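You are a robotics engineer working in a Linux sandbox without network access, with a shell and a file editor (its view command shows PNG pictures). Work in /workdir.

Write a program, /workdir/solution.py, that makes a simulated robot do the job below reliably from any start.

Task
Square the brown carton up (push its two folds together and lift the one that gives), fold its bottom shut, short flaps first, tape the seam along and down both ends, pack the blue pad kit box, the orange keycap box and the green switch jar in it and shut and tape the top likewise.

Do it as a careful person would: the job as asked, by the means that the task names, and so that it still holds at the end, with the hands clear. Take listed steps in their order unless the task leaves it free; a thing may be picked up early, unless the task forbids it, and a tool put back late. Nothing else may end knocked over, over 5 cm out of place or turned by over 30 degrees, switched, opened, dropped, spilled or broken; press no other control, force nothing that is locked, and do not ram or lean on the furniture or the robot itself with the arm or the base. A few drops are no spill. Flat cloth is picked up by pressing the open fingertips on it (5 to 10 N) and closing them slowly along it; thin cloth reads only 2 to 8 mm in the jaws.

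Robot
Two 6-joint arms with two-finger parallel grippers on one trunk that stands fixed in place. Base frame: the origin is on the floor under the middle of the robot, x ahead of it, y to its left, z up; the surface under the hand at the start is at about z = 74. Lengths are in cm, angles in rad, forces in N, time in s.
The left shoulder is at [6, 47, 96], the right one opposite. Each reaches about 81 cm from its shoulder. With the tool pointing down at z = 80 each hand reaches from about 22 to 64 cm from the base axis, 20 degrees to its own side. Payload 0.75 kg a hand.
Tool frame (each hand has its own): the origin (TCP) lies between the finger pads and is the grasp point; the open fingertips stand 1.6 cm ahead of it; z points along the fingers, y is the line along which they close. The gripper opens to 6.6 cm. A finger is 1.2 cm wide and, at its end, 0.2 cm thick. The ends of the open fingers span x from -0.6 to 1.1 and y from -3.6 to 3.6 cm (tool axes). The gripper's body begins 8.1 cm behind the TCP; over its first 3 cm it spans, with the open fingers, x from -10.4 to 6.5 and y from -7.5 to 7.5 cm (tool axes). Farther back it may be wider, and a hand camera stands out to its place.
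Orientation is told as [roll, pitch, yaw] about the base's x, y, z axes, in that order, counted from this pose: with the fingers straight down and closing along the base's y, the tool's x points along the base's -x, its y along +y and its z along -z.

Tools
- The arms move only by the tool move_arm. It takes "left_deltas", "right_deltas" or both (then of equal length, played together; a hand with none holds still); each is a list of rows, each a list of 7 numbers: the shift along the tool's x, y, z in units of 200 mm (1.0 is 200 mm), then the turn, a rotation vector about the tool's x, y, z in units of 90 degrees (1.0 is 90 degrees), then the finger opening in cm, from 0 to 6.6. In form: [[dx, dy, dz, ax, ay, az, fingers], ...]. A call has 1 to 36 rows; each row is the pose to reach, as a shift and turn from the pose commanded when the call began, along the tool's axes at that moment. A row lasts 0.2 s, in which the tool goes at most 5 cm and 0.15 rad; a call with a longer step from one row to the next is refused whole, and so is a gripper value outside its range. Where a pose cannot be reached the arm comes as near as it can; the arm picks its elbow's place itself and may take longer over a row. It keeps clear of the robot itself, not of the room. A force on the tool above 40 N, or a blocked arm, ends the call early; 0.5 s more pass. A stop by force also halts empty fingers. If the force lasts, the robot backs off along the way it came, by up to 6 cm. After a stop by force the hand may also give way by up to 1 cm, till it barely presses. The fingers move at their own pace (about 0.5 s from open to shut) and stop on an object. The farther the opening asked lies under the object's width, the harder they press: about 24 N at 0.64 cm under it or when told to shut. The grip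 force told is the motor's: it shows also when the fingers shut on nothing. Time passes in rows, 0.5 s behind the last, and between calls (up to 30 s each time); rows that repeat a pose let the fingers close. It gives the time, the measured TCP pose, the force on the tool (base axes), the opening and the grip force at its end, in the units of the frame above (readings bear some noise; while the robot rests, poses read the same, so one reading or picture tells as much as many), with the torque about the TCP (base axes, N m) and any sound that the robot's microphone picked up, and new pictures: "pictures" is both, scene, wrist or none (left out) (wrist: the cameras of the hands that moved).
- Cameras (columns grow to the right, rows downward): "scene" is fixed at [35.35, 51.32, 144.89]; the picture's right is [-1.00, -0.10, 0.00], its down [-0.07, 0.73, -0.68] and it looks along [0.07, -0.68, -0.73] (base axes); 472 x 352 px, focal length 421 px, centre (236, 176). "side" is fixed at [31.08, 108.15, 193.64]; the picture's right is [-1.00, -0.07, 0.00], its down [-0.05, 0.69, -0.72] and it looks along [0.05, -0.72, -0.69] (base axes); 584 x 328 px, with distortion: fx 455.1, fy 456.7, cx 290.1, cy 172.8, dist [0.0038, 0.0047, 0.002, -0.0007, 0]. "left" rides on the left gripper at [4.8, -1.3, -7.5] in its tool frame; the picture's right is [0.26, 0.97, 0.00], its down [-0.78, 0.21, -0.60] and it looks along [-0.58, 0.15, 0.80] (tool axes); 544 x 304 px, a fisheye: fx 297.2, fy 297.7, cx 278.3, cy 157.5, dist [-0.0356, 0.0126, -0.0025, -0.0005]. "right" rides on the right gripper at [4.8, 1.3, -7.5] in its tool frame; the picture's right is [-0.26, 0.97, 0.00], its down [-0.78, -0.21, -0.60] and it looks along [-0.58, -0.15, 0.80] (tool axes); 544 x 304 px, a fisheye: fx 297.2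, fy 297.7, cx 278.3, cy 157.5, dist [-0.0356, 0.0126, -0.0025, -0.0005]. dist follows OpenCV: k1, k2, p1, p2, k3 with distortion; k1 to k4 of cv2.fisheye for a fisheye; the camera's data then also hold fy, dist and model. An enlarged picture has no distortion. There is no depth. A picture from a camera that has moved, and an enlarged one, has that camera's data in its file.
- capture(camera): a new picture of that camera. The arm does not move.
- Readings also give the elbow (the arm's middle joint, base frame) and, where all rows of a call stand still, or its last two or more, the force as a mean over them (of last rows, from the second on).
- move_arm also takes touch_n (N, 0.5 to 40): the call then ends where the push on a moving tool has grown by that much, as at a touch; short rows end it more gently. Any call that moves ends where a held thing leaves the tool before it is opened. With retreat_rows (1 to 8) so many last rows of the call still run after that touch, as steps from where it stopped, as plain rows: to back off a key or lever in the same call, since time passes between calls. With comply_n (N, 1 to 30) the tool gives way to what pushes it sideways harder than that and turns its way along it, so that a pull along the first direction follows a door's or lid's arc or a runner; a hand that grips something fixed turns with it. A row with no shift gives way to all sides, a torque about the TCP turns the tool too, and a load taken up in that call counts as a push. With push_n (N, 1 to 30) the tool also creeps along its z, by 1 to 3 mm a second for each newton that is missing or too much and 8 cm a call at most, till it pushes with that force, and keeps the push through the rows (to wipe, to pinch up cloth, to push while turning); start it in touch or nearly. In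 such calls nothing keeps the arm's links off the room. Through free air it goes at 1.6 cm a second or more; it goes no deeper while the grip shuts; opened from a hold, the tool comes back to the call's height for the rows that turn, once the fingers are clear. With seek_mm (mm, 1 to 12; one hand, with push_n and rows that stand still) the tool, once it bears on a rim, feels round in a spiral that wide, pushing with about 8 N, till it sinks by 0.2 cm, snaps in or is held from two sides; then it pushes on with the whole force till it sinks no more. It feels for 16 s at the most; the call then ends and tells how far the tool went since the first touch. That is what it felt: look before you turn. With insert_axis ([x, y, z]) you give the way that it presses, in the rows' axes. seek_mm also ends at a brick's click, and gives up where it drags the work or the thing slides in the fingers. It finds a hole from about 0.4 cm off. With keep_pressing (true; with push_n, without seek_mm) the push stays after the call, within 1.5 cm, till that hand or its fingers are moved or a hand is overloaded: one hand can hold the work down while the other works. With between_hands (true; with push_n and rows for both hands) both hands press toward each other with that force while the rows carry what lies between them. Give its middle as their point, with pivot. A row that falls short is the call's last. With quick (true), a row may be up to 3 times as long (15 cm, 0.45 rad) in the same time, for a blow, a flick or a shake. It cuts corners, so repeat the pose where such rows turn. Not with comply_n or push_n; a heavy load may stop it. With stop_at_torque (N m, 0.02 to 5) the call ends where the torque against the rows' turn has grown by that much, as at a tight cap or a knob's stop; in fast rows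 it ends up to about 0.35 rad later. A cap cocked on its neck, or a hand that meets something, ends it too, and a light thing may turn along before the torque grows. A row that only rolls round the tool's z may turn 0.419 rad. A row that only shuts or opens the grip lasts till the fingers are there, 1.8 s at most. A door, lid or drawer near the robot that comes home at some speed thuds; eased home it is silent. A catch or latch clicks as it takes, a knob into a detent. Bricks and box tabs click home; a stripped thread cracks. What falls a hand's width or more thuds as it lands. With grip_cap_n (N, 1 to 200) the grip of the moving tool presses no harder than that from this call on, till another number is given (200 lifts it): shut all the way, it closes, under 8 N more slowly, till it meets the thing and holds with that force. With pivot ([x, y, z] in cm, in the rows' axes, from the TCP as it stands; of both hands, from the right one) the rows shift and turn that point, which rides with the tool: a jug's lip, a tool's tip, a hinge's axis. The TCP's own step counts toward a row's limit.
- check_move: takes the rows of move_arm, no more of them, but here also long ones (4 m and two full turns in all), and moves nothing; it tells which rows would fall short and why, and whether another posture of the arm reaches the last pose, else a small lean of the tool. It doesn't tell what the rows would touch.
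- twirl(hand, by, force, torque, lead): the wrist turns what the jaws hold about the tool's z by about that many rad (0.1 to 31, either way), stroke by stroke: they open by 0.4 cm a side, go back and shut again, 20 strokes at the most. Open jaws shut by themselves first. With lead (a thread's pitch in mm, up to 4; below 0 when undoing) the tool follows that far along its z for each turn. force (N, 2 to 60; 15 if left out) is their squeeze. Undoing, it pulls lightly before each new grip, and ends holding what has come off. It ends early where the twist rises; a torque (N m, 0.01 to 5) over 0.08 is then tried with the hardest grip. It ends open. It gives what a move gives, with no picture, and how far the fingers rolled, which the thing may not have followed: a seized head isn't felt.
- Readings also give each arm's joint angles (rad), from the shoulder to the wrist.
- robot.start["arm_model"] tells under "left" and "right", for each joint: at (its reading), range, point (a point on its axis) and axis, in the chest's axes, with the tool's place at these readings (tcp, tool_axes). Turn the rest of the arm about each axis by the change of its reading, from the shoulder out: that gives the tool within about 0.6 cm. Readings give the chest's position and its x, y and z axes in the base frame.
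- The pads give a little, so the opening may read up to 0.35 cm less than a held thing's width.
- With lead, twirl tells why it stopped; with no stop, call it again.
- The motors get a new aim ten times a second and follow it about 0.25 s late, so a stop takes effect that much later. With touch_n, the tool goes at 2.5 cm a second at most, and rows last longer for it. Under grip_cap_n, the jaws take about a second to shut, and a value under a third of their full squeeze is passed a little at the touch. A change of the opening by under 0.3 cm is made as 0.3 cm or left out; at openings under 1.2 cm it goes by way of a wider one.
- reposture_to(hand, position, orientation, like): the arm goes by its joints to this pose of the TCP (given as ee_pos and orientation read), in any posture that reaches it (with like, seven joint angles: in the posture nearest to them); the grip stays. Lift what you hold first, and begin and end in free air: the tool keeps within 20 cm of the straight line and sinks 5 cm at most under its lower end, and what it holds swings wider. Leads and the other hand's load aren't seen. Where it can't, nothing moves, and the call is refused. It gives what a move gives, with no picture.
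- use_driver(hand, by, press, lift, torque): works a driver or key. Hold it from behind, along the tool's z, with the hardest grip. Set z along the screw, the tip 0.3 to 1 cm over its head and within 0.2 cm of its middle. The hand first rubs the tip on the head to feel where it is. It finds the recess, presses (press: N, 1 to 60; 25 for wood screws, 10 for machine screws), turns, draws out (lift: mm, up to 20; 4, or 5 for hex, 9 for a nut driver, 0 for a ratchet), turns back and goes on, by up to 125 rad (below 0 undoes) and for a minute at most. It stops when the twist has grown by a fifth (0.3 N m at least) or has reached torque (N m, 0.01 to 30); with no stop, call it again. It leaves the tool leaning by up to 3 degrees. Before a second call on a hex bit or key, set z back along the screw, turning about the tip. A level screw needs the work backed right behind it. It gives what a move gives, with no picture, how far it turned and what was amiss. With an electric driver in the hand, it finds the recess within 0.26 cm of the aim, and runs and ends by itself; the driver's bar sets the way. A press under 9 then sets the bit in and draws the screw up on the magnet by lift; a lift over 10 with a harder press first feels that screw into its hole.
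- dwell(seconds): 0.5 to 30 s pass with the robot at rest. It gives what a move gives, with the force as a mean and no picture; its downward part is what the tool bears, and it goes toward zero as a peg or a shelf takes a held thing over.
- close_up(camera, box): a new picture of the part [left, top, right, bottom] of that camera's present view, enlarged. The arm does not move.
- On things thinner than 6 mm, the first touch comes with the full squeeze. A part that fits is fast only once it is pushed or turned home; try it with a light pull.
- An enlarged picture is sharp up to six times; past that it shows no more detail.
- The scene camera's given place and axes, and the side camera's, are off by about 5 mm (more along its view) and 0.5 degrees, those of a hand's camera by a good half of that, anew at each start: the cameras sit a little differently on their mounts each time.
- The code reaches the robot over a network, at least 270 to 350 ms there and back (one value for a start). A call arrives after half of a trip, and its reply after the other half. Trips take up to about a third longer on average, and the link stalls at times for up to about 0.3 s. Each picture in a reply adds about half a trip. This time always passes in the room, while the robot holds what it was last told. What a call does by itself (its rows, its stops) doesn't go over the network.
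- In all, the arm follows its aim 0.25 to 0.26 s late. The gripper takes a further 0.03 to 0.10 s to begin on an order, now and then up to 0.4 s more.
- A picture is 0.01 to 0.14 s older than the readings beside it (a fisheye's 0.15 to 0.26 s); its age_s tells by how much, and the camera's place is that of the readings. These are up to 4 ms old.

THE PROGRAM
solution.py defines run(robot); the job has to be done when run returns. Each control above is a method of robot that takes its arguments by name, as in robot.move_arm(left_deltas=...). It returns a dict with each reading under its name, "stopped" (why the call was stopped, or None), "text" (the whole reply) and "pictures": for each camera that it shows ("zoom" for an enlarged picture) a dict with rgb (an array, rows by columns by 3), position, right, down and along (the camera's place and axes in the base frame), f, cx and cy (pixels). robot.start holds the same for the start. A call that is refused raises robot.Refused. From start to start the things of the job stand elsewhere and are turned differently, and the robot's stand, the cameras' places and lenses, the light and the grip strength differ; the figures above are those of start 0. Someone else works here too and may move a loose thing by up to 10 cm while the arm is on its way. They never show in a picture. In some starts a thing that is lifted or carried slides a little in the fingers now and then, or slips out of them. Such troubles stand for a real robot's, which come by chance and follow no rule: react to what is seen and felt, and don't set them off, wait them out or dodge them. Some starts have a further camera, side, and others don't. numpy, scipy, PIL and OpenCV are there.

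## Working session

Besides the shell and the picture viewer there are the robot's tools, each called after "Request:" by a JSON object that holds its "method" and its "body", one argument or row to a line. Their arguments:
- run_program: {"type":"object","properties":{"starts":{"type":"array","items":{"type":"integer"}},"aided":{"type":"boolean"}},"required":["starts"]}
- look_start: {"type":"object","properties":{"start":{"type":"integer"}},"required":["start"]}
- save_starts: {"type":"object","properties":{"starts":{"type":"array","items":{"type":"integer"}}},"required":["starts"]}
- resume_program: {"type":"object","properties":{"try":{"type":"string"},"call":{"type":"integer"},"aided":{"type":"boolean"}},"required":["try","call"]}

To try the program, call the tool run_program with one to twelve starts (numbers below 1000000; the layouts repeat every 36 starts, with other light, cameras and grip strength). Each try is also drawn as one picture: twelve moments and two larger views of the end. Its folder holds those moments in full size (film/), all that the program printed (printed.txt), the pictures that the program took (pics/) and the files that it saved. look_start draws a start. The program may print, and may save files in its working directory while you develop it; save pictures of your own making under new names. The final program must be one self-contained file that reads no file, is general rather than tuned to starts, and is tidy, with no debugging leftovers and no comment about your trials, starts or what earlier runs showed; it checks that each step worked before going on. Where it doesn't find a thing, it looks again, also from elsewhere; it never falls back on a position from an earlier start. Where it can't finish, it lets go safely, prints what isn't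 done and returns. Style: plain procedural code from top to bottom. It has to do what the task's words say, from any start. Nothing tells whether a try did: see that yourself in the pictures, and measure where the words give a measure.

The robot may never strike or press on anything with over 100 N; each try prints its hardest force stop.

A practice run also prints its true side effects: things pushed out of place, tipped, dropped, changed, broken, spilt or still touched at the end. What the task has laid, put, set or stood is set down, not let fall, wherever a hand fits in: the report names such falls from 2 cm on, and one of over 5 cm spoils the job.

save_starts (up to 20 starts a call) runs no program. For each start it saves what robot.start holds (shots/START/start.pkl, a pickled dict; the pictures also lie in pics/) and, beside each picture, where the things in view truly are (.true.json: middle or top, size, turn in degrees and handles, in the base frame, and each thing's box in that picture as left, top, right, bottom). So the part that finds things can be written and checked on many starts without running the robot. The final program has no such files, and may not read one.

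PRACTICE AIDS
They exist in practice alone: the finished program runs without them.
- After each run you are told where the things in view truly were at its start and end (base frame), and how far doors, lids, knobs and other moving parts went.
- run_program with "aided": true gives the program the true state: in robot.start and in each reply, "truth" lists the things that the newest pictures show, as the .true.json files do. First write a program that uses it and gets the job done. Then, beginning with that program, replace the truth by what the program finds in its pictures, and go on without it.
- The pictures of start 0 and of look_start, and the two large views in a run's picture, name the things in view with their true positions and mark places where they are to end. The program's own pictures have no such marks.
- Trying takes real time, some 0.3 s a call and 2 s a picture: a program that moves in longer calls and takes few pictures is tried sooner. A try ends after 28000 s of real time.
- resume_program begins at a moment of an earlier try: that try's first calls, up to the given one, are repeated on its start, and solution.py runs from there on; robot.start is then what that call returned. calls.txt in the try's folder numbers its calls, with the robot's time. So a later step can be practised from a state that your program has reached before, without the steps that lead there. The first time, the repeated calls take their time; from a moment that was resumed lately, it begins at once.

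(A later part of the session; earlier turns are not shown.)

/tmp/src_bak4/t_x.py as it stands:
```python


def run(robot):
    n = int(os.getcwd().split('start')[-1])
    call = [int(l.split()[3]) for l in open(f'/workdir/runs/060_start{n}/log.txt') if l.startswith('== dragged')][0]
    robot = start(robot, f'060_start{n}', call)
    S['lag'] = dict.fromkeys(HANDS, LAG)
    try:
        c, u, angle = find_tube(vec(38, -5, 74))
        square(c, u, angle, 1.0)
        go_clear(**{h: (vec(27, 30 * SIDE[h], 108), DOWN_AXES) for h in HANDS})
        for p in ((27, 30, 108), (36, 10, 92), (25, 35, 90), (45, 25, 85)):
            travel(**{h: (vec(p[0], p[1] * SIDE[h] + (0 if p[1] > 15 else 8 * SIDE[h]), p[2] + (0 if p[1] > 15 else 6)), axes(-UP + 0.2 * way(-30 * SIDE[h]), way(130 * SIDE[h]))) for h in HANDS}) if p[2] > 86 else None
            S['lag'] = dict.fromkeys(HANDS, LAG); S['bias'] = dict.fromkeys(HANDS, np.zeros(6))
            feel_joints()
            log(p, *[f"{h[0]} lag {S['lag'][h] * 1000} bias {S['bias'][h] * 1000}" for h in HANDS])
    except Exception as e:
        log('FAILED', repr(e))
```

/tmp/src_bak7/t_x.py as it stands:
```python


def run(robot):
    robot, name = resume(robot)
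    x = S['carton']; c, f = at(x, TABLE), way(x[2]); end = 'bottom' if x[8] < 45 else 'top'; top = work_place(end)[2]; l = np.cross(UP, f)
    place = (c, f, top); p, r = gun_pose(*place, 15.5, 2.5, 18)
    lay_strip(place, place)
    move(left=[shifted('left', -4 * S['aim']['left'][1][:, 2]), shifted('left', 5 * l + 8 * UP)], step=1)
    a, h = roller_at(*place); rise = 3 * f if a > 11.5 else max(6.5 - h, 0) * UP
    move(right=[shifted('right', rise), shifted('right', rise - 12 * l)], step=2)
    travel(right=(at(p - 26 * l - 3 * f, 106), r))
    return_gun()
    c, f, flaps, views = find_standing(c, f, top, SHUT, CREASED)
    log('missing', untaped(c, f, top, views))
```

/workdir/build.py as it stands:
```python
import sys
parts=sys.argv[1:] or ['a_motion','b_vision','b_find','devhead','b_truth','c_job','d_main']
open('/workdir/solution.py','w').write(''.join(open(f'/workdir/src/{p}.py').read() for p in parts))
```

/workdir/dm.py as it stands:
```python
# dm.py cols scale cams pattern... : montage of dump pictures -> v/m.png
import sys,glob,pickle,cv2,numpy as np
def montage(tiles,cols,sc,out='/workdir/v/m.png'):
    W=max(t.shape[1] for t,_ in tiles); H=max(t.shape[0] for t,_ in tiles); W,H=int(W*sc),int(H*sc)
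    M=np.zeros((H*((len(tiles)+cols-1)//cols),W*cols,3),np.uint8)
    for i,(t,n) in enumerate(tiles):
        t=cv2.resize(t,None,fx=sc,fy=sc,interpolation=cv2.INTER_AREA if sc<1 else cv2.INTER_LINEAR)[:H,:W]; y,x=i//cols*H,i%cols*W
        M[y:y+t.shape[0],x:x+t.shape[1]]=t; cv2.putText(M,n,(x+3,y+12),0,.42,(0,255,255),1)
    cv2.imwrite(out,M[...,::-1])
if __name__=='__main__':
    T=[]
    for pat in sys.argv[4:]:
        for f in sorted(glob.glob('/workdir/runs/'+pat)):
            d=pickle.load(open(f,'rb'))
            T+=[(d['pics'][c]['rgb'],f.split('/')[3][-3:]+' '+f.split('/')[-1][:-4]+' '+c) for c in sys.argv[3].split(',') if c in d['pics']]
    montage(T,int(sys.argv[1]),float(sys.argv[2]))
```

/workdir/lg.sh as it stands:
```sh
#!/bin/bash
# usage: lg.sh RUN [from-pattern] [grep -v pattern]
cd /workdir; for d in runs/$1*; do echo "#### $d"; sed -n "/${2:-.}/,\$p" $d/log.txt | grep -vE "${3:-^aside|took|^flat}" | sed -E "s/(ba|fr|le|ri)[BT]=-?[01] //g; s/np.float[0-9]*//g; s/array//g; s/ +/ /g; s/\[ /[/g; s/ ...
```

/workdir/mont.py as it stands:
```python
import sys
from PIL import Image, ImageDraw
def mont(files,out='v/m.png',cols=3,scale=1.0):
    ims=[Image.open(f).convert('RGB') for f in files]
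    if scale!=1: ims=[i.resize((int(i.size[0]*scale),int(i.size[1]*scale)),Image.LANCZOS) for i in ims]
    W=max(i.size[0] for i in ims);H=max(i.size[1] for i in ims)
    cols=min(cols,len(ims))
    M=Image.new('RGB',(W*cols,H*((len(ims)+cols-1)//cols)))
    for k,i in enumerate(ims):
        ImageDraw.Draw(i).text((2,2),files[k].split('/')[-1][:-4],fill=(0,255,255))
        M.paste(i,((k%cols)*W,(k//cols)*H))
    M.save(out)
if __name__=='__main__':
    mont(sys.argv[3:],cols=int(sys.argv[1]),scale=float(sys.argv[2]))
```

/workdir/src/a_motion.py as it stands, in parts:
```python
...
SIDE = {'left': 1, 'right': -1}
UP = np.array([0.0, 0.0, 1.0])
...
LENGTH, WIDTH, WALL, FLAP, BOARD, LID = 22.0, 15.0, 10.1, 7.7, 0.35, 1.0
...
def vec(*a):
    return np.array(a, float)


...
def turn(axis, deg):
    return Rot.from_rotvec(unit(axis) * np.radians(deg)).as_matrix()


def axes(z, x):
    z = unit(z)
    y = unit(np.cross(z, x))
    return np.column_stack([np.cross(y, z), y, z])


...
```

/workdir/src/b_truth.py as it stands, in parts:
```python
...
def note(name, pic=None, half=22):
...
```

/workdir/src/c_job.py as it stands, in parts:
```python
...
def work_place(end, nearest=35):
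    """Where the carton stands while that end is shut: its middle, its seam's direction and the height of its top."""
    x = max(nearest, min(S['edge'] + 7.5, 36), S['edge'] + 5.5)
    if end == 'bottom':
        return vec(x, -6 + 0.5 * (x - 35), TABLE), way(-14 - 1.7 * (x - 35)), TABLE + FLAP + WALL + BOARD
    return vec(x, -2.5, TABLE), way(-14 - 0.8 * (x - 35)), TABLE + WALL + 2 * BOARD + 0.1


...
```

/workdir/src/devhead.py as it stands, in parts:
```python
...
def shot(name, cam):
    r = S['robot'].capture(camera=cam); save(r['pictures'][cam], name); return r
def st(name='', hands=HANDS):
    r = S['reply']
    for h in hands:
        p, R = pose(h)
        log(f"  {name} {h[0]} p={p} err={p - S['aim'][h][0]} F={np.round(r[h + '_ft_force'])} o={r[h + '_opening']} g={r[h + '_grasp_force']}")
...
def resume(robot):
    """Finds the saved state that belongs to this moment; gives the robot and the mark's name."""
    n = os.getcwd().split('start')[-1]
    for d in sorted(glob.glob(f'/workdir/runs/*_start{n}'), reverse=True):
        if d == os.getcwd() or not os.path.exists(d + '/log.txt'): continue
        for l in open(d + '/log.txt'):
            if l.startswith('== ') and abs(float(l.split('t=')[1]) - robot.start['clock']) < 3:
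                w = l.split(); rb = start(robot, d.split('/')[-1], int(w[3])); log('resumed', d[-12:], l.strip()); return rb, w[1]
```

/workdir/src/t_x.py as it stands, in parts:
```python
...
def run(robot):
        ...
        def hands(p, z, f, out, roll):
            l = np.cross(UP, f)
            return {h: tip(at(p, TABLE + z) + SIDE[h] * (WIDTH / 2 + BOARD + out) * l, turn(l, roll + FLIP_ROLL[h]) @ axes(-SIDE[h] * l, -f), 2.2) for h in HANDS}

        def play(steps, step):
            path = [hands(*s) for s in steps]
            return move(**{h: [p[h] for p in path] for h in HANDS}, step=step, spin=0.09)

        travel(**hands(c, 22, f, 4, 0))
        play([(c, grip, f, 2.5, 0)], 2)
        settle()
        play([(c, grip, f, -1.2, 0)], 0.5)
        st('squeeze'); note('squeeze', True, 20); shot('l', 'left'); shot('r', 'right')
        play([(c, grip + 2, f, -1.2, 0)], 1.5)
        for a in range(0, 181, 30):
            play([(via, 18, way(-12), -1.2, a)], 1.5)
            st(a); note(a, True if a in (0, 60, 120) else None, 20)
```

Request:
{"method": "resume_program", "body": {
  "try": "074_start151",
  "call": 450,
  "aided": true
}}

```text
start 151: the program crashed; ended at 766 s after 0 calls; force stops 0; side effects: none; picture: runs/076_start151/film.png
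truly, at the start (base frame, cm): brown carton middle [37.3, -19.0, 74.2], turned -90.0 degrees; blue pad kit box middle [26.1, 2.5, 75.9], turned -118.0 degrees; brown carton inside top [32.8, -19.0, 81.8], turned -90.0 degrees; orange keycap box middle [42.1, 8.0, 75.3], turned 95.0 degrees; green switch jar middle [50.3, 4.0, 76.2], turned -90.0 degrees; brown carton back wall middle [37.3, -34.0, 75.1], turned to 178.0 degrees (shut 90.0, open 0.0); brown carton back top flap middle [46.2, -34.0, 75.1], turned to 0.0 degrees (shut 90.0, open 0.0); brown carton right wall middle [37.3, -37.5, 74.4], turned to 2.0 degrees (shut 90.0, open 0.0); brown carton right top flap middle [45.8, -37.5, 74.4], turned to -0.0 degrees (shut 90.0, open 0.0); brown carton back bottom flap middle [28.4, -34.0, 75.1], turned to 0.0 degrees (shut 90.0, open 0.0); brown carton right bottom flap middle [28.8, -37.5, 74.4], turned to -0.0 degrees (shut 90.0, open 0.0); brown carton front top flap middle [46.2, -19.0, 74.2], turned to 0.0 degrees (shut 90.0, open 0.0); brown carton left wall middle [37.3, -15.5, 74.8], turned to 2.0 degrees (shut 90.0, open 0.0); brown carton left top flap middle [45.8, -15.5, 74.8], turned to 0.0 degrees (shut 90.0, open 0.0); brown carton left bottom flap middle [28.8, -15.5, 74.8], turned to 0.0 degrees (shut 90.0, open 0.0); leaflet middle [68.3, -25.0, 87.3], turned -90.0 degrees
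truly, at the end (base frame, cm): brown carton middle [36.5, 5.1, 86.6], turned 167.0 degrees; blue pad kit box middle [33.2, 24.3, 75.9], turned -2.0 degrees; brown carton inside top [34.8, -2.4, 91.1], turned 167.0 degrees; orange keycap box middle [51.1, 18.4, 75.3], turned 133.0 degrees; green switch jar middle [55.2, 23.6, 76.3], turned -62.0 degrees; brown carton left bottom flap middle [41.8, -3.8, 91.3], turned to 90.1 degrees (shut 90.0, open 0.0); brown carton right bottom flap middle [27.4, -0.8, 91.3], turned to 90.0 degrees (shut 90.0, open 0.0); brown carton right wall middle [23.7, 0.1, 86.6], turned to 88.2 degrees (shut 90.0, open 0.0); brown carton left wall middle [45.5, -4.8, 86.6], turned to 88.2 degrees (shut 90.0, open 0.0); brown carton back bottom flap middle [33.5, -6.1, 91.7], turned to 90.3 degrees (shut 90.0, open 0.0); brown carton front bottom flap middle [35.6, 1.4, 91.7], turned to 90.3 degrees (shut 90.0, open 0.0); brown carton back wall middle [32.7, -9.8, 86.6], turned to 91.8 degrees (shut 90.0, open 0.0); brown carton right top flap middle [23.7, 0.1, 78.2], turned to -0.0 degrees (shut 90.0, open 0.0); brown carton left top flap middle [45.5, -4.8, 78.2], turned to 0.0 degrees (shut 90.0, open 0.0); brown carton back top flap middle [32.7, -9.9, 77.8], turned to -1.1 degrees (shut 90.0, open 0.0); brown carton front top flap middle [36.5, 5.0, 77.8], turned to 1.8 degrees (shut 90.0, open 0.0)
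truly, parts that move: brown carton back wall turns from 90 (shut) to 0 (open) degrees: 178 at the start, 45 to 178 on the way, 91.8 at the end; brown carton back top flap turns from 90 (shut) to 0 (open) degrees: 0 at the start, -6 to 5.4 on the way, -1.1 at the end; brown carton right wall turns from 90 (shut) to 0 (open) degrees: 2 at the start, 2 to 135 on the way, 88.2 at the end; brown carton right top flap turns from 90 (shut) to 0 (open) degrees: -0 at the start, -0 to -0 on the way, -0 at the end; brown carton back bottom flap turns from 90 (shut) to 0 (open) degrees: 0 at the start, -2.8 to 90.4 on the way, 90.3 at the end; brown carton right bottom flap turns from 90 (shut) to 0 (open) degrees: -0 at the start, -0 to 146.6 on the way, 90 at the end; brown carton front top flap turns from 90 (shut) to 0 (open) degrees: 0 at the start, -3.5 to 3.2 on the way, 1.8 at the end; brown carton left wall turns from 90 (shut) to 0 (open) degrees: 2 at the start, 2 to 135 on the way, 88.2 at the end
Traceback (most recent call last):
  File "solution.py", line 2065, in run
    robot, name = resume(robot)
    ^^^^^^^^^^^
TypeError: cannot unpack non-iterable NoneType object
```

```bash
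cd /workdir; ./lg.sh 075; ./lg.sh 076
```

```text
#### runs/075_start150
resumed 074_start150 == taped call 408 t=656
start o 2.25 g 33.2 p [14 2.2 116.9] centre in tool [4.6 -1.3 4.2] handle [-1.6 -0.4 -2.9] z [98.3, 129.2] 91
 TEXT 412 heard: snap
outside o 2.23 g 32.5 p [37.9 -31.3 106.6] centre in tool [4.5 -1.6 4.4] handle [-1.4 -0.3 -2.9] z [84.6, 117.8] 91
7 o 2.19 g 32.8 p [46.9 -44 102.5] centre in tool [4.6 -1.5 4.5] handle [-1.3 -0.2 -2.8] z [84.4, 111.9] 49
 TEXT 425 heard: thud
6 o 2.23 g 0.1 p [47.2 -44 101.7] centre in tool [-11.5 -24.2 24.8] handle [-19.2 -18.8 25.1] z [72.6, 80.8] 176
 TEXT 429 stopped in row 1 (right hand): the held thing left the tool; the commanded pose is now the measured one
 STOPPED 429 stopped in row 1 (right hand): the held thing left the tool; the commanded pose is now the measured one
5 o 0.0 g 25.7 p [47.1 -44.1 101.3] centre in tool [-11.4 -24.5 24.3] handle [-19.2 -19 24.6] z [72.6, 80.8] 176
#### runs/076_start151sed: can't read runs/076_start151/log.txt: No such file or directory
```

```bash
cd /workdir; sed -i "s/robot.start\['clock'\]) < 3/robot.start['clock']) < 7/" src/devhead.py; python3 build.py a_motion b_vision b_find devhead b_truth c_job t_x; tail -27 runs/075_start150/calls.txt | tr '\n' ';'; ls runs/075_start150/*.png; python3 mont.py 2>/dev/null | head -3; python3 - <<'E'
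import cv2,glob
from dm import montage
montage([(cv2.imread(f)[...,::-1].copy(),f[-12:]) for f in sorted(glob.glob('runs/075_start150/s0*.png'))],2,.9)
E
```

```text
408 656.1 s move_arm;409 656.5 s capture;410 657.0 s capture;411 657.5 s capture;412 660.0 s move_arm;413 664.1 s move_arm;414 664.4 s capture;415 665.0 s capture;416 665.5 s capture;417 670.4 s move_arm;418 671.4 s move_arm;419 671.8 s capture;420 672.3 s capture;421 672.8 s capture;422 673.4 s capture;423 673.9 s close_up;424 674.6 s capture;425 676.0 s move_arm;426 676.4 s capture;427 676.9 s capture;428 677.5 s capture;429 679.1 s move_arm;430 679.4 s capture;431 680.0 s capture;432 680.5 s capture;433 681.0 s close_up;434 681.7 s capture;runs/075_start150/film.png
runs/075_start150/s01_gun.png
runs/075_start150/s02_r.png
runs/075_start150/s03_gun.png
runs/075_start150/s04_r.png
```

View /workdir/v/m.png

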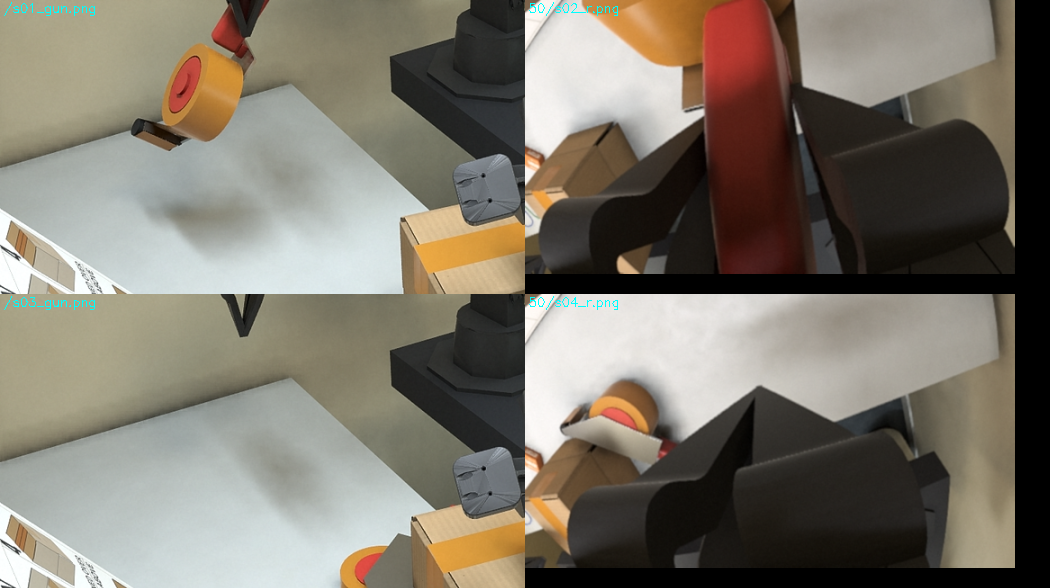

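Request:
{"method": "resume_program", "body": {
  "try": "074_start151",
  "call": 450,
  "aided": true
}}

```text
start 151: the program ran to its end; ended at 853 s after 65 calls; force stops 0; side effects: carton is still touched; carton back is still touched; picture: runs/077_start151/film.png
truly, at the start (base frame, cm): brown carton middle [37.3, -19.0, 74.2], turned -90.0 degrees; blue pad kit box middle [26.1, 2.5, 75.9], turned -118.0 degrees; brown carton inside top [32.8, -19.0, 81.8], turned -90.0 degrees; orange keycap box middle [42.1, 8.0, 75.3], turned 95.0 degrees; green switch jar middle [50.3, 4.0, 76.2], turned -90.0 degrees; brown carton back wall middle [37.3, -34.0, 75.1], turned to 178.0 degrees (shut 90.0, open 0.0); brown carton back top flap middle [46.2, -34.0, 75.1], turned to 0.0 degrees (shut 90.0, open 0.0); brown carton right wall middle [37.3, -37.5, 74.4], turned to 2.0 degrees (shut 90.0, open 0.0); brown carton right top flap middle [45.8, -37.5, 74.4], turned to -0.0 degrees (shut 90.0, open 0.0); brown carton back bottom flap middle [28.4, -34.0, 75.1], turned to 0.0 degrees (shut 90.0, open 0.0); brown carton right bottom flap middle [28.8, -37.5, 74.4], turned to -0.0 degrees (shut 90.0, open 0.0); brown carton front top flap middle [46.2, -19.0, 74.2], turned to 0.0 degrees (shut 90.0, open 0.0); brown carton left wall middle [37.3, -15.5, 74.8], turned to 2.0 degrees (shut 90.0, open 0.0); brown carton left top flap middle [45.8, -15.5, 74.8], turned to 0.0 degrees (shut 90.0, open 0.0); brown carton left bottom flap middle [28.8, -15.5, 74.8], turned to 0.0 degrees (shut 90.0, open 0.0); leaflet middle [68.3, -25.0, 87.3], turned -90.0 degrees
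truly, at the end (base frame, cm): brown carton middle [46.9, 1.8, 90.5], turned 167.0 degrees; blue pad kit box middle [33.2, 24.3, 75.9], turned -2.0 degrees; brown carton inside top [47.9, -6.5, 93.7], turned 167.0 degrees; orange keycap box middle [51.1, 18.4, 75.3], turned 133.0 degrees; green switch jar middle [55.2, 23.6, 76.3], turned -62.0 degrees; brown carton back wall middle [42.8, -13.0, 90.5], turned to 91.9 degrees (shut 90.0, open 0.0); brown carton front top flap middle [41.1, 3.2, 84.0], turned to 2.5 degrees (shut 90.0, open 0.0); brown carton back top flap middle [37.0, -11.4, 84.0], turned to 0.5 degrees (shut 90.0, open 0.0); brown carton right top flap middle [31.3, -2.2, 91.9], turned to -0.0 degrees (shut 90.0, open 0.0); brown carton back bottom flap middle [47.0, -10.3, 94.3], turned to 90.2 degrees (shut 90.0, open 0.0); brown carton right wall middle [36.8, -3.8, 98.1], turned to 88.1 degrees (shut 90.0, open 0.0); brown carton front bottom flap middle [49.3, -2.9, 94.2], turned to 90.2 degrees (shut 90.0, open 0.0); brown carton left top flap middle [47.2, -5.9, 76.8], turned to 2.0 degrees (shut 90.0, open 0.0); brown carton left wall middle [52.8, -7.5, 83.0], turned to 88.1 degrees (shut 90.0, open 0.0); leaflet middle [68.3, -25.0, 87.3], turned -90.0 degrees; green cable middle [28.8, 38.5, 74.3]
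truly, parts that move: brown carton back wall turns from 90 (shut) to 0 (open) degrees: 178 at the start, 91.8 to 178 on the way, 91.9 at the end; brown carton back top flap turns from 90 (shut) to 0 (open) degrees: 0 at the start, -1.1 to 10.4 on the way, 0.5 at the end; brown carton right wall turns from 90 (shut) to 0 (open) degrees: 2 at the start, 2 to 88.2 on the way, 88.1 at the end; brown carton right top flap turns from 90 (shut) to 0 (open) degrees: -0 at the start, -0 to -0 on the way, -0 at the end; brown carton back bottom flap turns from 90 (shut) to 0 (open) degrees: 0 at the start, 0 to 90.3 on the way, 90.2 at the end; brown carton right bottom flap turns from 90 (shut) to 0 (open) degrees: -0 at the start, -0 to 90 on the way, 90 at the end; brown carton front top flap turns from 90 (shut) to 0 (open) degrees: 0 at the start, -3.2 to 3.3 on the way, 2.5 at the end; brown carton left wall turns from 90 (shut) to 0 (open) degrees: 2 at the start, 2 to 88.2 on the way, 88.1 at the end
```

```bash
cd /workdir; ./lg.sh 077
```

```text
#### runs/077_start151
resumed 074_start151 == closed call 450 t=761
placed? [-1.6 4 ] 2
 press l p=[27.4 4.8 93.6] err=[-0.1 0 1.2] F=[0 0 16] o=0.0 g=13.8
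 press r p=[39.9 -9 93.4] err=[0.3 0.1 0.7] F=[0 0 12] o=0.0 g=15.5
 dragged l p=[28.7 0.8 93.5] err=[-0.5 -0.2 1.2] F=[-7 12 6] o=0.0 g=13.9
 dragged r p=[41.2 -13 93.4] err=[0.1 0.3 0.6] F=[5 5 5] o=0.0 g=15.1
 #1 standing [34.8 -6.1 -12 88.4 90 90 90 90 ] share 0.88
 err [-1.3 0.2 0.1 -3.5 0 0 -0.3 -0.3] w [0 0 -1]
placed? [-0.2 -0.1] 2
 squeeze l p=[39.6 4.1 84.5] err=[2.7 2.2 0.1] F=[-6 25 9] o=2.25 g=1.0
 squeeze r p=[35.1 -16.1 84.4] err=[1.7 -1.8 0.1] F=[-7 -23 8] o=2.25 g=1.2
squeeze: t=823 c=[38.2 -6.8 86.6] az=167 w=[0 0 -1] baB=90 frB=90 leB=90 leW=88 riB=90 
 0 l p=[42.3 6.3 90.7] err=[2.2 2.3 -1.2] F=[1 13 -6] o=2.12 g=0.0
 0 r p=[38 -14 91.1] err=[1.4 -1.9 -0.7] F=[-4 -16 -6] o=2.2 g=0.5
0: t=830 c=[41.2 -4.7 92.8] az=167 w=[0 0 -1] baB=90 frB=90 leB=90 leW=88 riB=90 
 30 l p=[42.6 6.4 91.1] err=[2.5 2.4 -0.6] F=[3 12 -1] o=2.15 g=0.1
 30 r p=[38.1 -13.9 91.2] err=[1.7 -1.8 -0.4] F=[0 -13 -1] o=2.2 g=0.3
30: t=834 c=[42.5 -5 91.2] az=165 w=[-0.5 0.1 -0.9] baB=90 frB=90 leB=90 leW=88 riB=90 
 60 l p=[42.5 6.4 91.3] err=[2.6 2.4 -0.3] F=[7 10 -2] o=2.2 g=0.1
 60 r p=[38 -13.9 91.3] err=[1.7 -1.8 -0.3] F=[2 -12 -2] o=2.23 g=0.4
60: t=838 c=[42.9 -5.2 90.9] az=164 w=[-0.6 0.1 -0.8] baB=90 frB=90 frT=3 leB=90 leW=88 riB=90 
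 90 l p=[42.2 6.4 91.1] err=[2.5 2.3 -0.5] F=[8 12 -5] o=2.2 g=0.0
 90 r p=[37.5 -13.8 91.2] err=[1.5 -1.8 -0.5] F=[3 -13 -6] o=2.15 g=0.1
90: t=842 c=[42.9 -5.3 90.7] az=165 w=[-0.6 0.2 -0.8] baB=90 frB=90 leW=88 
 120 l p=[42.2 6.6 91 ] err=[2.7 2.4 -0.6] F=[10 10 -6] o=2.2 g=0.2
 120 r p=[37.4 -13.8 91.4] err=[1.5 -1.8 -0.5] F=[0 -13 -5] o=2.2 g=0.4
120: t=845 c=[43.6 -5.4 90.9] az=165 w=[-0.6 0.1 -0.8] baB=90 frB=90 leW=88 
 150 l p=[42.1 6.6 91.3] err=[2.8 2.4 -0.6] F=[8 11 -3] o=2.2 g=0.0
 150 r p=[37.4 -13.7 91.7] err=[1.5 -1.7 -0.4] F=[-1 -14 -3] o=2.23 g=0.8
150: t=849 c=[44.3 -5.5 90.8] az=165 w=[-0.6 0.2 -0.8] baB=90 frB=90 frT=3 leW=88 
 180 l p=[42 6.6 91.5] err=[2.7 2.4 -0.6] F=[9 11 -6] o=2.2 g=0.1
 180 r p=[37.4 -13.7 91.8] err=[1.5 -1.7 -0.4] F=[0 -13 -4] o=2.23 g=0.7
180: t=852 c=[44.8 -5.6 90.5] az=167 w=[-0.7 0.2 -0.7] baB=90 frB=90 frT=2 leW=88 
```

```bash
cd /workdir; python3 - <<'E'
s=open('src/t_x.py').read()
s=s.replace("axes(-SIDE[h] * l, -f), 2.2)","axes(-SIDE[h] * l, -f), 4)").replace("(via, 18,","(via, 21,").replace("; shot('l', 'left'); shot('r', 'right')","").replace("True if a in (0, 60, 120) else None","None")
s+='''        place, g, _ = work_place('top'); place, g = place + vec(-0.5, -0.3, 0), turn(UP, 2) @ g; height = WALL + FLAP + BOARD - grip
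        play([(place, height + 4, g, -1.2, 180)], 1.5); note('low')
        play([(place, height - 0.3, g, -1.2, 180)], 0.8); note('down'); st('down')
        play([(place, height, g, 2.5, 180), (place, 24, g, 4, 180)], 2); note('free')
'''
open('src/t_x.py','w').write(s)
E
python3 build.py a_motion b_vision b_find devhead b_truth c_job t_x
```

```text
(no output)
```

Request:
{"method": "resume_program", "body": {
  "try": "074_start151",
  "call": 450,
  "aided": true
}}

```text
start 151: the program ran to its end; ended at 861 s after 68 calls; force stops 1, the hardest at 40 N; side effects: none; picture: runs/078_start151/film.png
truly, at the start (base frame, cm): brown carton middle [37.3, -19.0, 74.2], turned -90.0 degrees; blue pad kit box middle [26.1, 2.5, 75.9], turned -118.0 degrees; brown carton inside top [32.8, -19.0, 81.8], turned -90.0 degrees; orange keycap box middle [42.1, 8.0, 75.3], turned 95.0 degrees; green switch jar middle [50.3, 4.0, 76.2], turned -90.0 degrees; brown carton back wall middle [37.3, -34.0, 75.1], turned to 178.0 degrees (shut 90.0, open 0.0); brown carton back top flap middle [46.2, -34.0, 75.1], turned to 0.0 degrees (shut 90.0, open 0.0); brown carton right wall middle [37.3, -37.5, 74.4], turned to 2.0 degrees (shut 90.0, open 0.0); brown carton right top flap middle [45.8, -37.5, 74.4], turned to -0.0 degrees (shut 90.0, open 0.0); brown carton back bottom flap middle [28.4, -34.0, 75.1], turned to 0.0 degrees (shut 90.0, open 0.0); brown carton right bottom flap middle [28.8, -37.5, 74.4], turned to -0.0 degrees (shut 90.0, open 0.0); brown carton front top flap middle [46.2, -19.0, 74.2], turned to 0.0 degrees (shut 90.0, open 0.0); brown carton left wall middle [37.3, -15.5, 74.8], turned to 2.0 degrees (shut 90.0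, open 0.0); brown carton left top flap middle [45.8, -15.5, 74.8], turned to 0.0 degrees (shut 90.0, open 0.0); brown carton left bottom flap middle [28.8, -15.5, 74.8], turned to 0.0 degrees (shut 90.0, open 0.0); leaflet middle [68.3, -25.0, 87.3], turned -90.0 degrees
truly, at the end (base frame, cm): brown carton middle [32.8, 5.8, 79.2], turned -12.0 degrees; blue pad kit box middle [33.2, 24.3, 75.9], turned -2.0 degrees; brown carton inside top [31.2, -1.7, 74.8], turned -12.0 degrees; orange keycap box middle [51.1, 18.4, 75.3], turned 133.0 degrees; green switch jar middle [55.2, 23.6, 76.3], turned -62.0 degrees; brown carton front top flap middle [32.8, 5.7, 88.1], turned to 1.5 degrees (shut 90.0, open 0.0); brown carton back top flap middle [30.1, -9.3, 88.1], turned to 0.6 degrees (shut 90.0, open 0.0); brown carton right top flap middle [42.4, -4.0, 87.7], turned to -0.0 degrees (shut 90.0, open 0.0); brown carton left top flap middle [20.5, 0.5, 87.7], turned to 0.0 degrees (shut 90.0, open 0.0); brown carton back wall middle [30.1, -9.3, 79.2], turned to 92.0 degrees (shut 90.0, open 0.0); brown carton right wall middle [42.4, -4.0, 79.2], turned to 88.0 degrees (shut 90.0, open 0.0); brown carton front bottom flap middle [32.0, 2.1, 74.2], turned to 90.2 degrees (shut 90.0, open 0.0); brown carton left wall middle [20.5, 0.5, 79.2], turned to 88.0 degrees (shut 90.0, open 0.0); brown carton back bottom flap middle [30.9, -5.6, 74.2], turned to 90.2 degrees (shut 90.0, open 0.0); brown carton right bottom flap middle [38.6, -3.3, 74.6], turned to 89.9 degrees (shut 90.0, open 0.0); brown carton left bottom flap middle [24.3, -0.1, 74.6], turned to 89.9 degrees (shut 90.0, open 0.0)
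truly, parts that move: brown carton back wall turns from 90 (shut) to 0 (open) degrees: 178 at the start, 91.8 to 178 on the way, 92 at the end; brown carton back top flap turns from 90 (shut) to 0 (open) degrees: 0 at the start, -1.2 to 10.4 on the way, 0.6 at the end; brown carton right wall turns from 90 (shut) to 0 (open) degrees: 2 at the start, 2 to 88.2 on the way, 88 at the end; brown carton right top flap turns from 90 (shut) to 0 (open) degrees: -0 at the start, -0 to -0 on the way, -0 at the end; brown carton back bottom flap turns from 90 (shut) to 0 (open) degrees: 0 at the start, 0 to 90.3 on the way, 90.2 at the end; brown carton right bottom flap turns from 90 (shut) to 0 (open) degrees: -0 at the start, -0 to 90 on the way, 89.9 at the end; brown carton front top flap turns from 90 (shut) to 0 (open) degrees: 0 at the start, -2.2 to 1.9 on the way, 1.5 at the end; brown carton left wall turns from 90 (shut) to 0 (open) degrees: 2 at the start, 2 to 88.2 on the way, 88 at the end
```

```bash
cd /workdir; ./lg.sh 078 squeeze | sed -E 's/(ba|fr|le|ri)[BW]=[0-9]+ //g'; for s in 146 147 149 150 152 153 154 155 157; do grep -E "^(squeeze|turned):" runs/074_start$s/log.txt | sed -E 's/(ba|fr|le|ri)[BTW]=[-0-9]+ //g; s/t=[0-9]+//; s/ +/ /g' | tr '\n' ' '; echo; done
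```

```text
#### runs/078_start151
 squeeze l p=[39.7 4.1 84.4] err=[2.7 2.2 -0.1] F=[-8 24 8] o=3.98 g=0.1
 squeeze r p=[35.2 -16.1 84.3] err=[1.8 -1.9 0 ] F=[-7 -23 9] o=4.03 g=1.2
squeeze: t=822 c=[38.4 -6.9 86.6] az=167 w=[0 0 -1] 
 0 l p=[42.7 6.4 93.7] err=[2.6 2.4 -1.2] F=[0 15 -7] o=3.88 g=0.0
 0 r p=[38.2 -14 94.2] err=[1.6 -1.9 -0.6] F=[-4 -16 -5] o=3.98 g=0.0
0: t=828 c=[41.6 -4.7 96 ] az=167 w=[0 0 -1] 
 30 l p=[42.9 6.5 94 ] err=[2.9 2.5 -0.8] F=[10 10 -4] o=3.9 g=0.1
 30 r p=[38.2 -13.9 94.2] err=[1.8 -1.8 -0.4] F=[1 -12 -0] o=4.0 g=0.2
30: t=831 c=[43 -5.1 94.2] az=163 w=[-0.5 0.1 -0.9] 
 60 l p=[42.8 6.6 93.7] err=[2.9 2.5 -0.9] F=[10 8 -5] o=3.92 g=0.0
 60 r p=[37.8 -13.8 94.1] err=[1.5 -1.7 -0.5] F=[0 -12 -2] o=4.0 g=0.9
60: t=835 c=[42.7 -5.2 91.8] az=153 w=[-0.8 0.2 -0.5] 
 90 l p=[42.2 6.5 93.8] err=[2.5 2.4 -0.8] F=[7 12 -5] o=4.03 g=1.4
 90 r p=[37.7 -13.9 93.9] err=[1.7 -1.8 -0.8] F=[3 -12 -6] o=4.08 g=2.3
90: t=838 c=[41.4 -5 89.6] az=81 w=[-1 0.2 0 ] 
 120 l p=[42.2 6.5 94.2] err=[2.7 2.4 -0.5] F=[9 12 -4] o=4.0 g=0.8
 120 r p=[37.6 -13.9 93.7] err=[1.7 -1.9 -1.1] F=[5 -13 -10] o=4.05 g=2.0
120: t=841 c=[39.5 -4.8 88.5] az=0 w=[-0.8 0.2 0.5] 
 150 l p=[42.3 6.6 94.7] err=[3 2.4 -0.2] F=[12 12 -3] o=3.98 g=0.2
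 150 r p=[37.3 -13.8 93.7] err=[1.4 -1.8 -1.3] F=[0 -14 -8] o=4.05 g=1.8
150: t=845 c=[37.1 -4.2 88.6] az=-7 w=[-0.5 0.1 0.9] 
 180 l p=[42.5 6.7 94.7] err=[3.2 2.6 -0.4] F=[7 12 -3] o=3.95 g=0.6
 180 r p=[36.7 -13.4 93.9] err=[0.7 -1.4 -1.3] F=[-1 -13 -8] o=4.05 g=2.0
180: t=848 c=[35 -3.4 89.7] az=-10 w=[0 0 1] 
low: t=852 c=[31.4 -2 81 ] az=-11 w=[0 0 1] 
 STOPPED 513 stopped in row 6 (right hand): the force on the tool passed its limit at 40 N (the readings are from after the
down: t=855 c=[31.5 -1.8 79.2] az=-12 w=[0 0 1] 
 down l p=[39.7 7.8 83.7] err=[0 0 0] F=[3 -2 -3] o=3.98 g=0.0
 down r p=[33.2 -11.9 82.6] err=[0 0 0] F=[2 -1 -4] o=3.95 g=0.0
free: t=860 c=[31.5 -1.8 79.2] az=-12 w=[0 0 1] 
squeeze: c=[37. -4.5 86.6] az=167 w=[-0. -0. -1.]  turned: c=[34.7 -0.9 83.3] az=-31 w=[ 0.1 -0.2 1. ]  
squeeze: c=[35.9 -6.3 86.6] az=164 w=[-0. -0. -1.]  turned: c=[36.6 -2.6 83.2] az=-10 w=[-0. -0.2 1. ]  
squeeze: c=[36.7 -5.4 86.6] az=160 w=[-0. -0. -1.]  turned: c=[33.6 -0.5 82.3] az=-35 w=[-0.1 0.1 1. ]  
squeeze: c=[36.6 -5.5 86.6] az=166 w=[-0. -0. -1.]  turned: c=[37.6 -5.4 86.6] az=164 w=[-0. -0. -1.]  squeeze: c=[37.8 -5.8 86.6] az=162 w=[-0. -0. -1.]  turned: c=[35. -2.2 82.4] az=-13 w=[0. 0. 1.]  
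squeeze: c=[36.2 -5.4 86.6] az=170 w=[-0. -0. -1.]  turned: c=[36.9 -1.8 84.8] az=-38 w=[-0.1 -0.2 1. ]  
squeeze: c=[36.3 -3.6 86.6] az=166 w=[-0. -0. -1.]  turned: c=[35.4 -1.7 83.5] az=-30 w=[ 0.3 -0.2 0.9]  
squeeze: c=[36.4 -6. 86.6] az=163 w=[-0. -0. -1.]  turned: c=[35.9 -2.6 83.3] az=-10 w=[ 0. -0.1 1. ]  
squeeze: c=[36.4 -4.8 86.6] az=161 w=[-0. -0. -1.]  turned: c=[36.7 -1.3 84.8] az=-40 w=[-0.2 -0. 1. ]  
squeeze: c=[36.5 -5.5 86.6] az=165 w=[-0. -0. -1.]  turned: c=[35.5 -1.2 83.2] az=-35 w=[-0.2 -0.1 1. ]  
```

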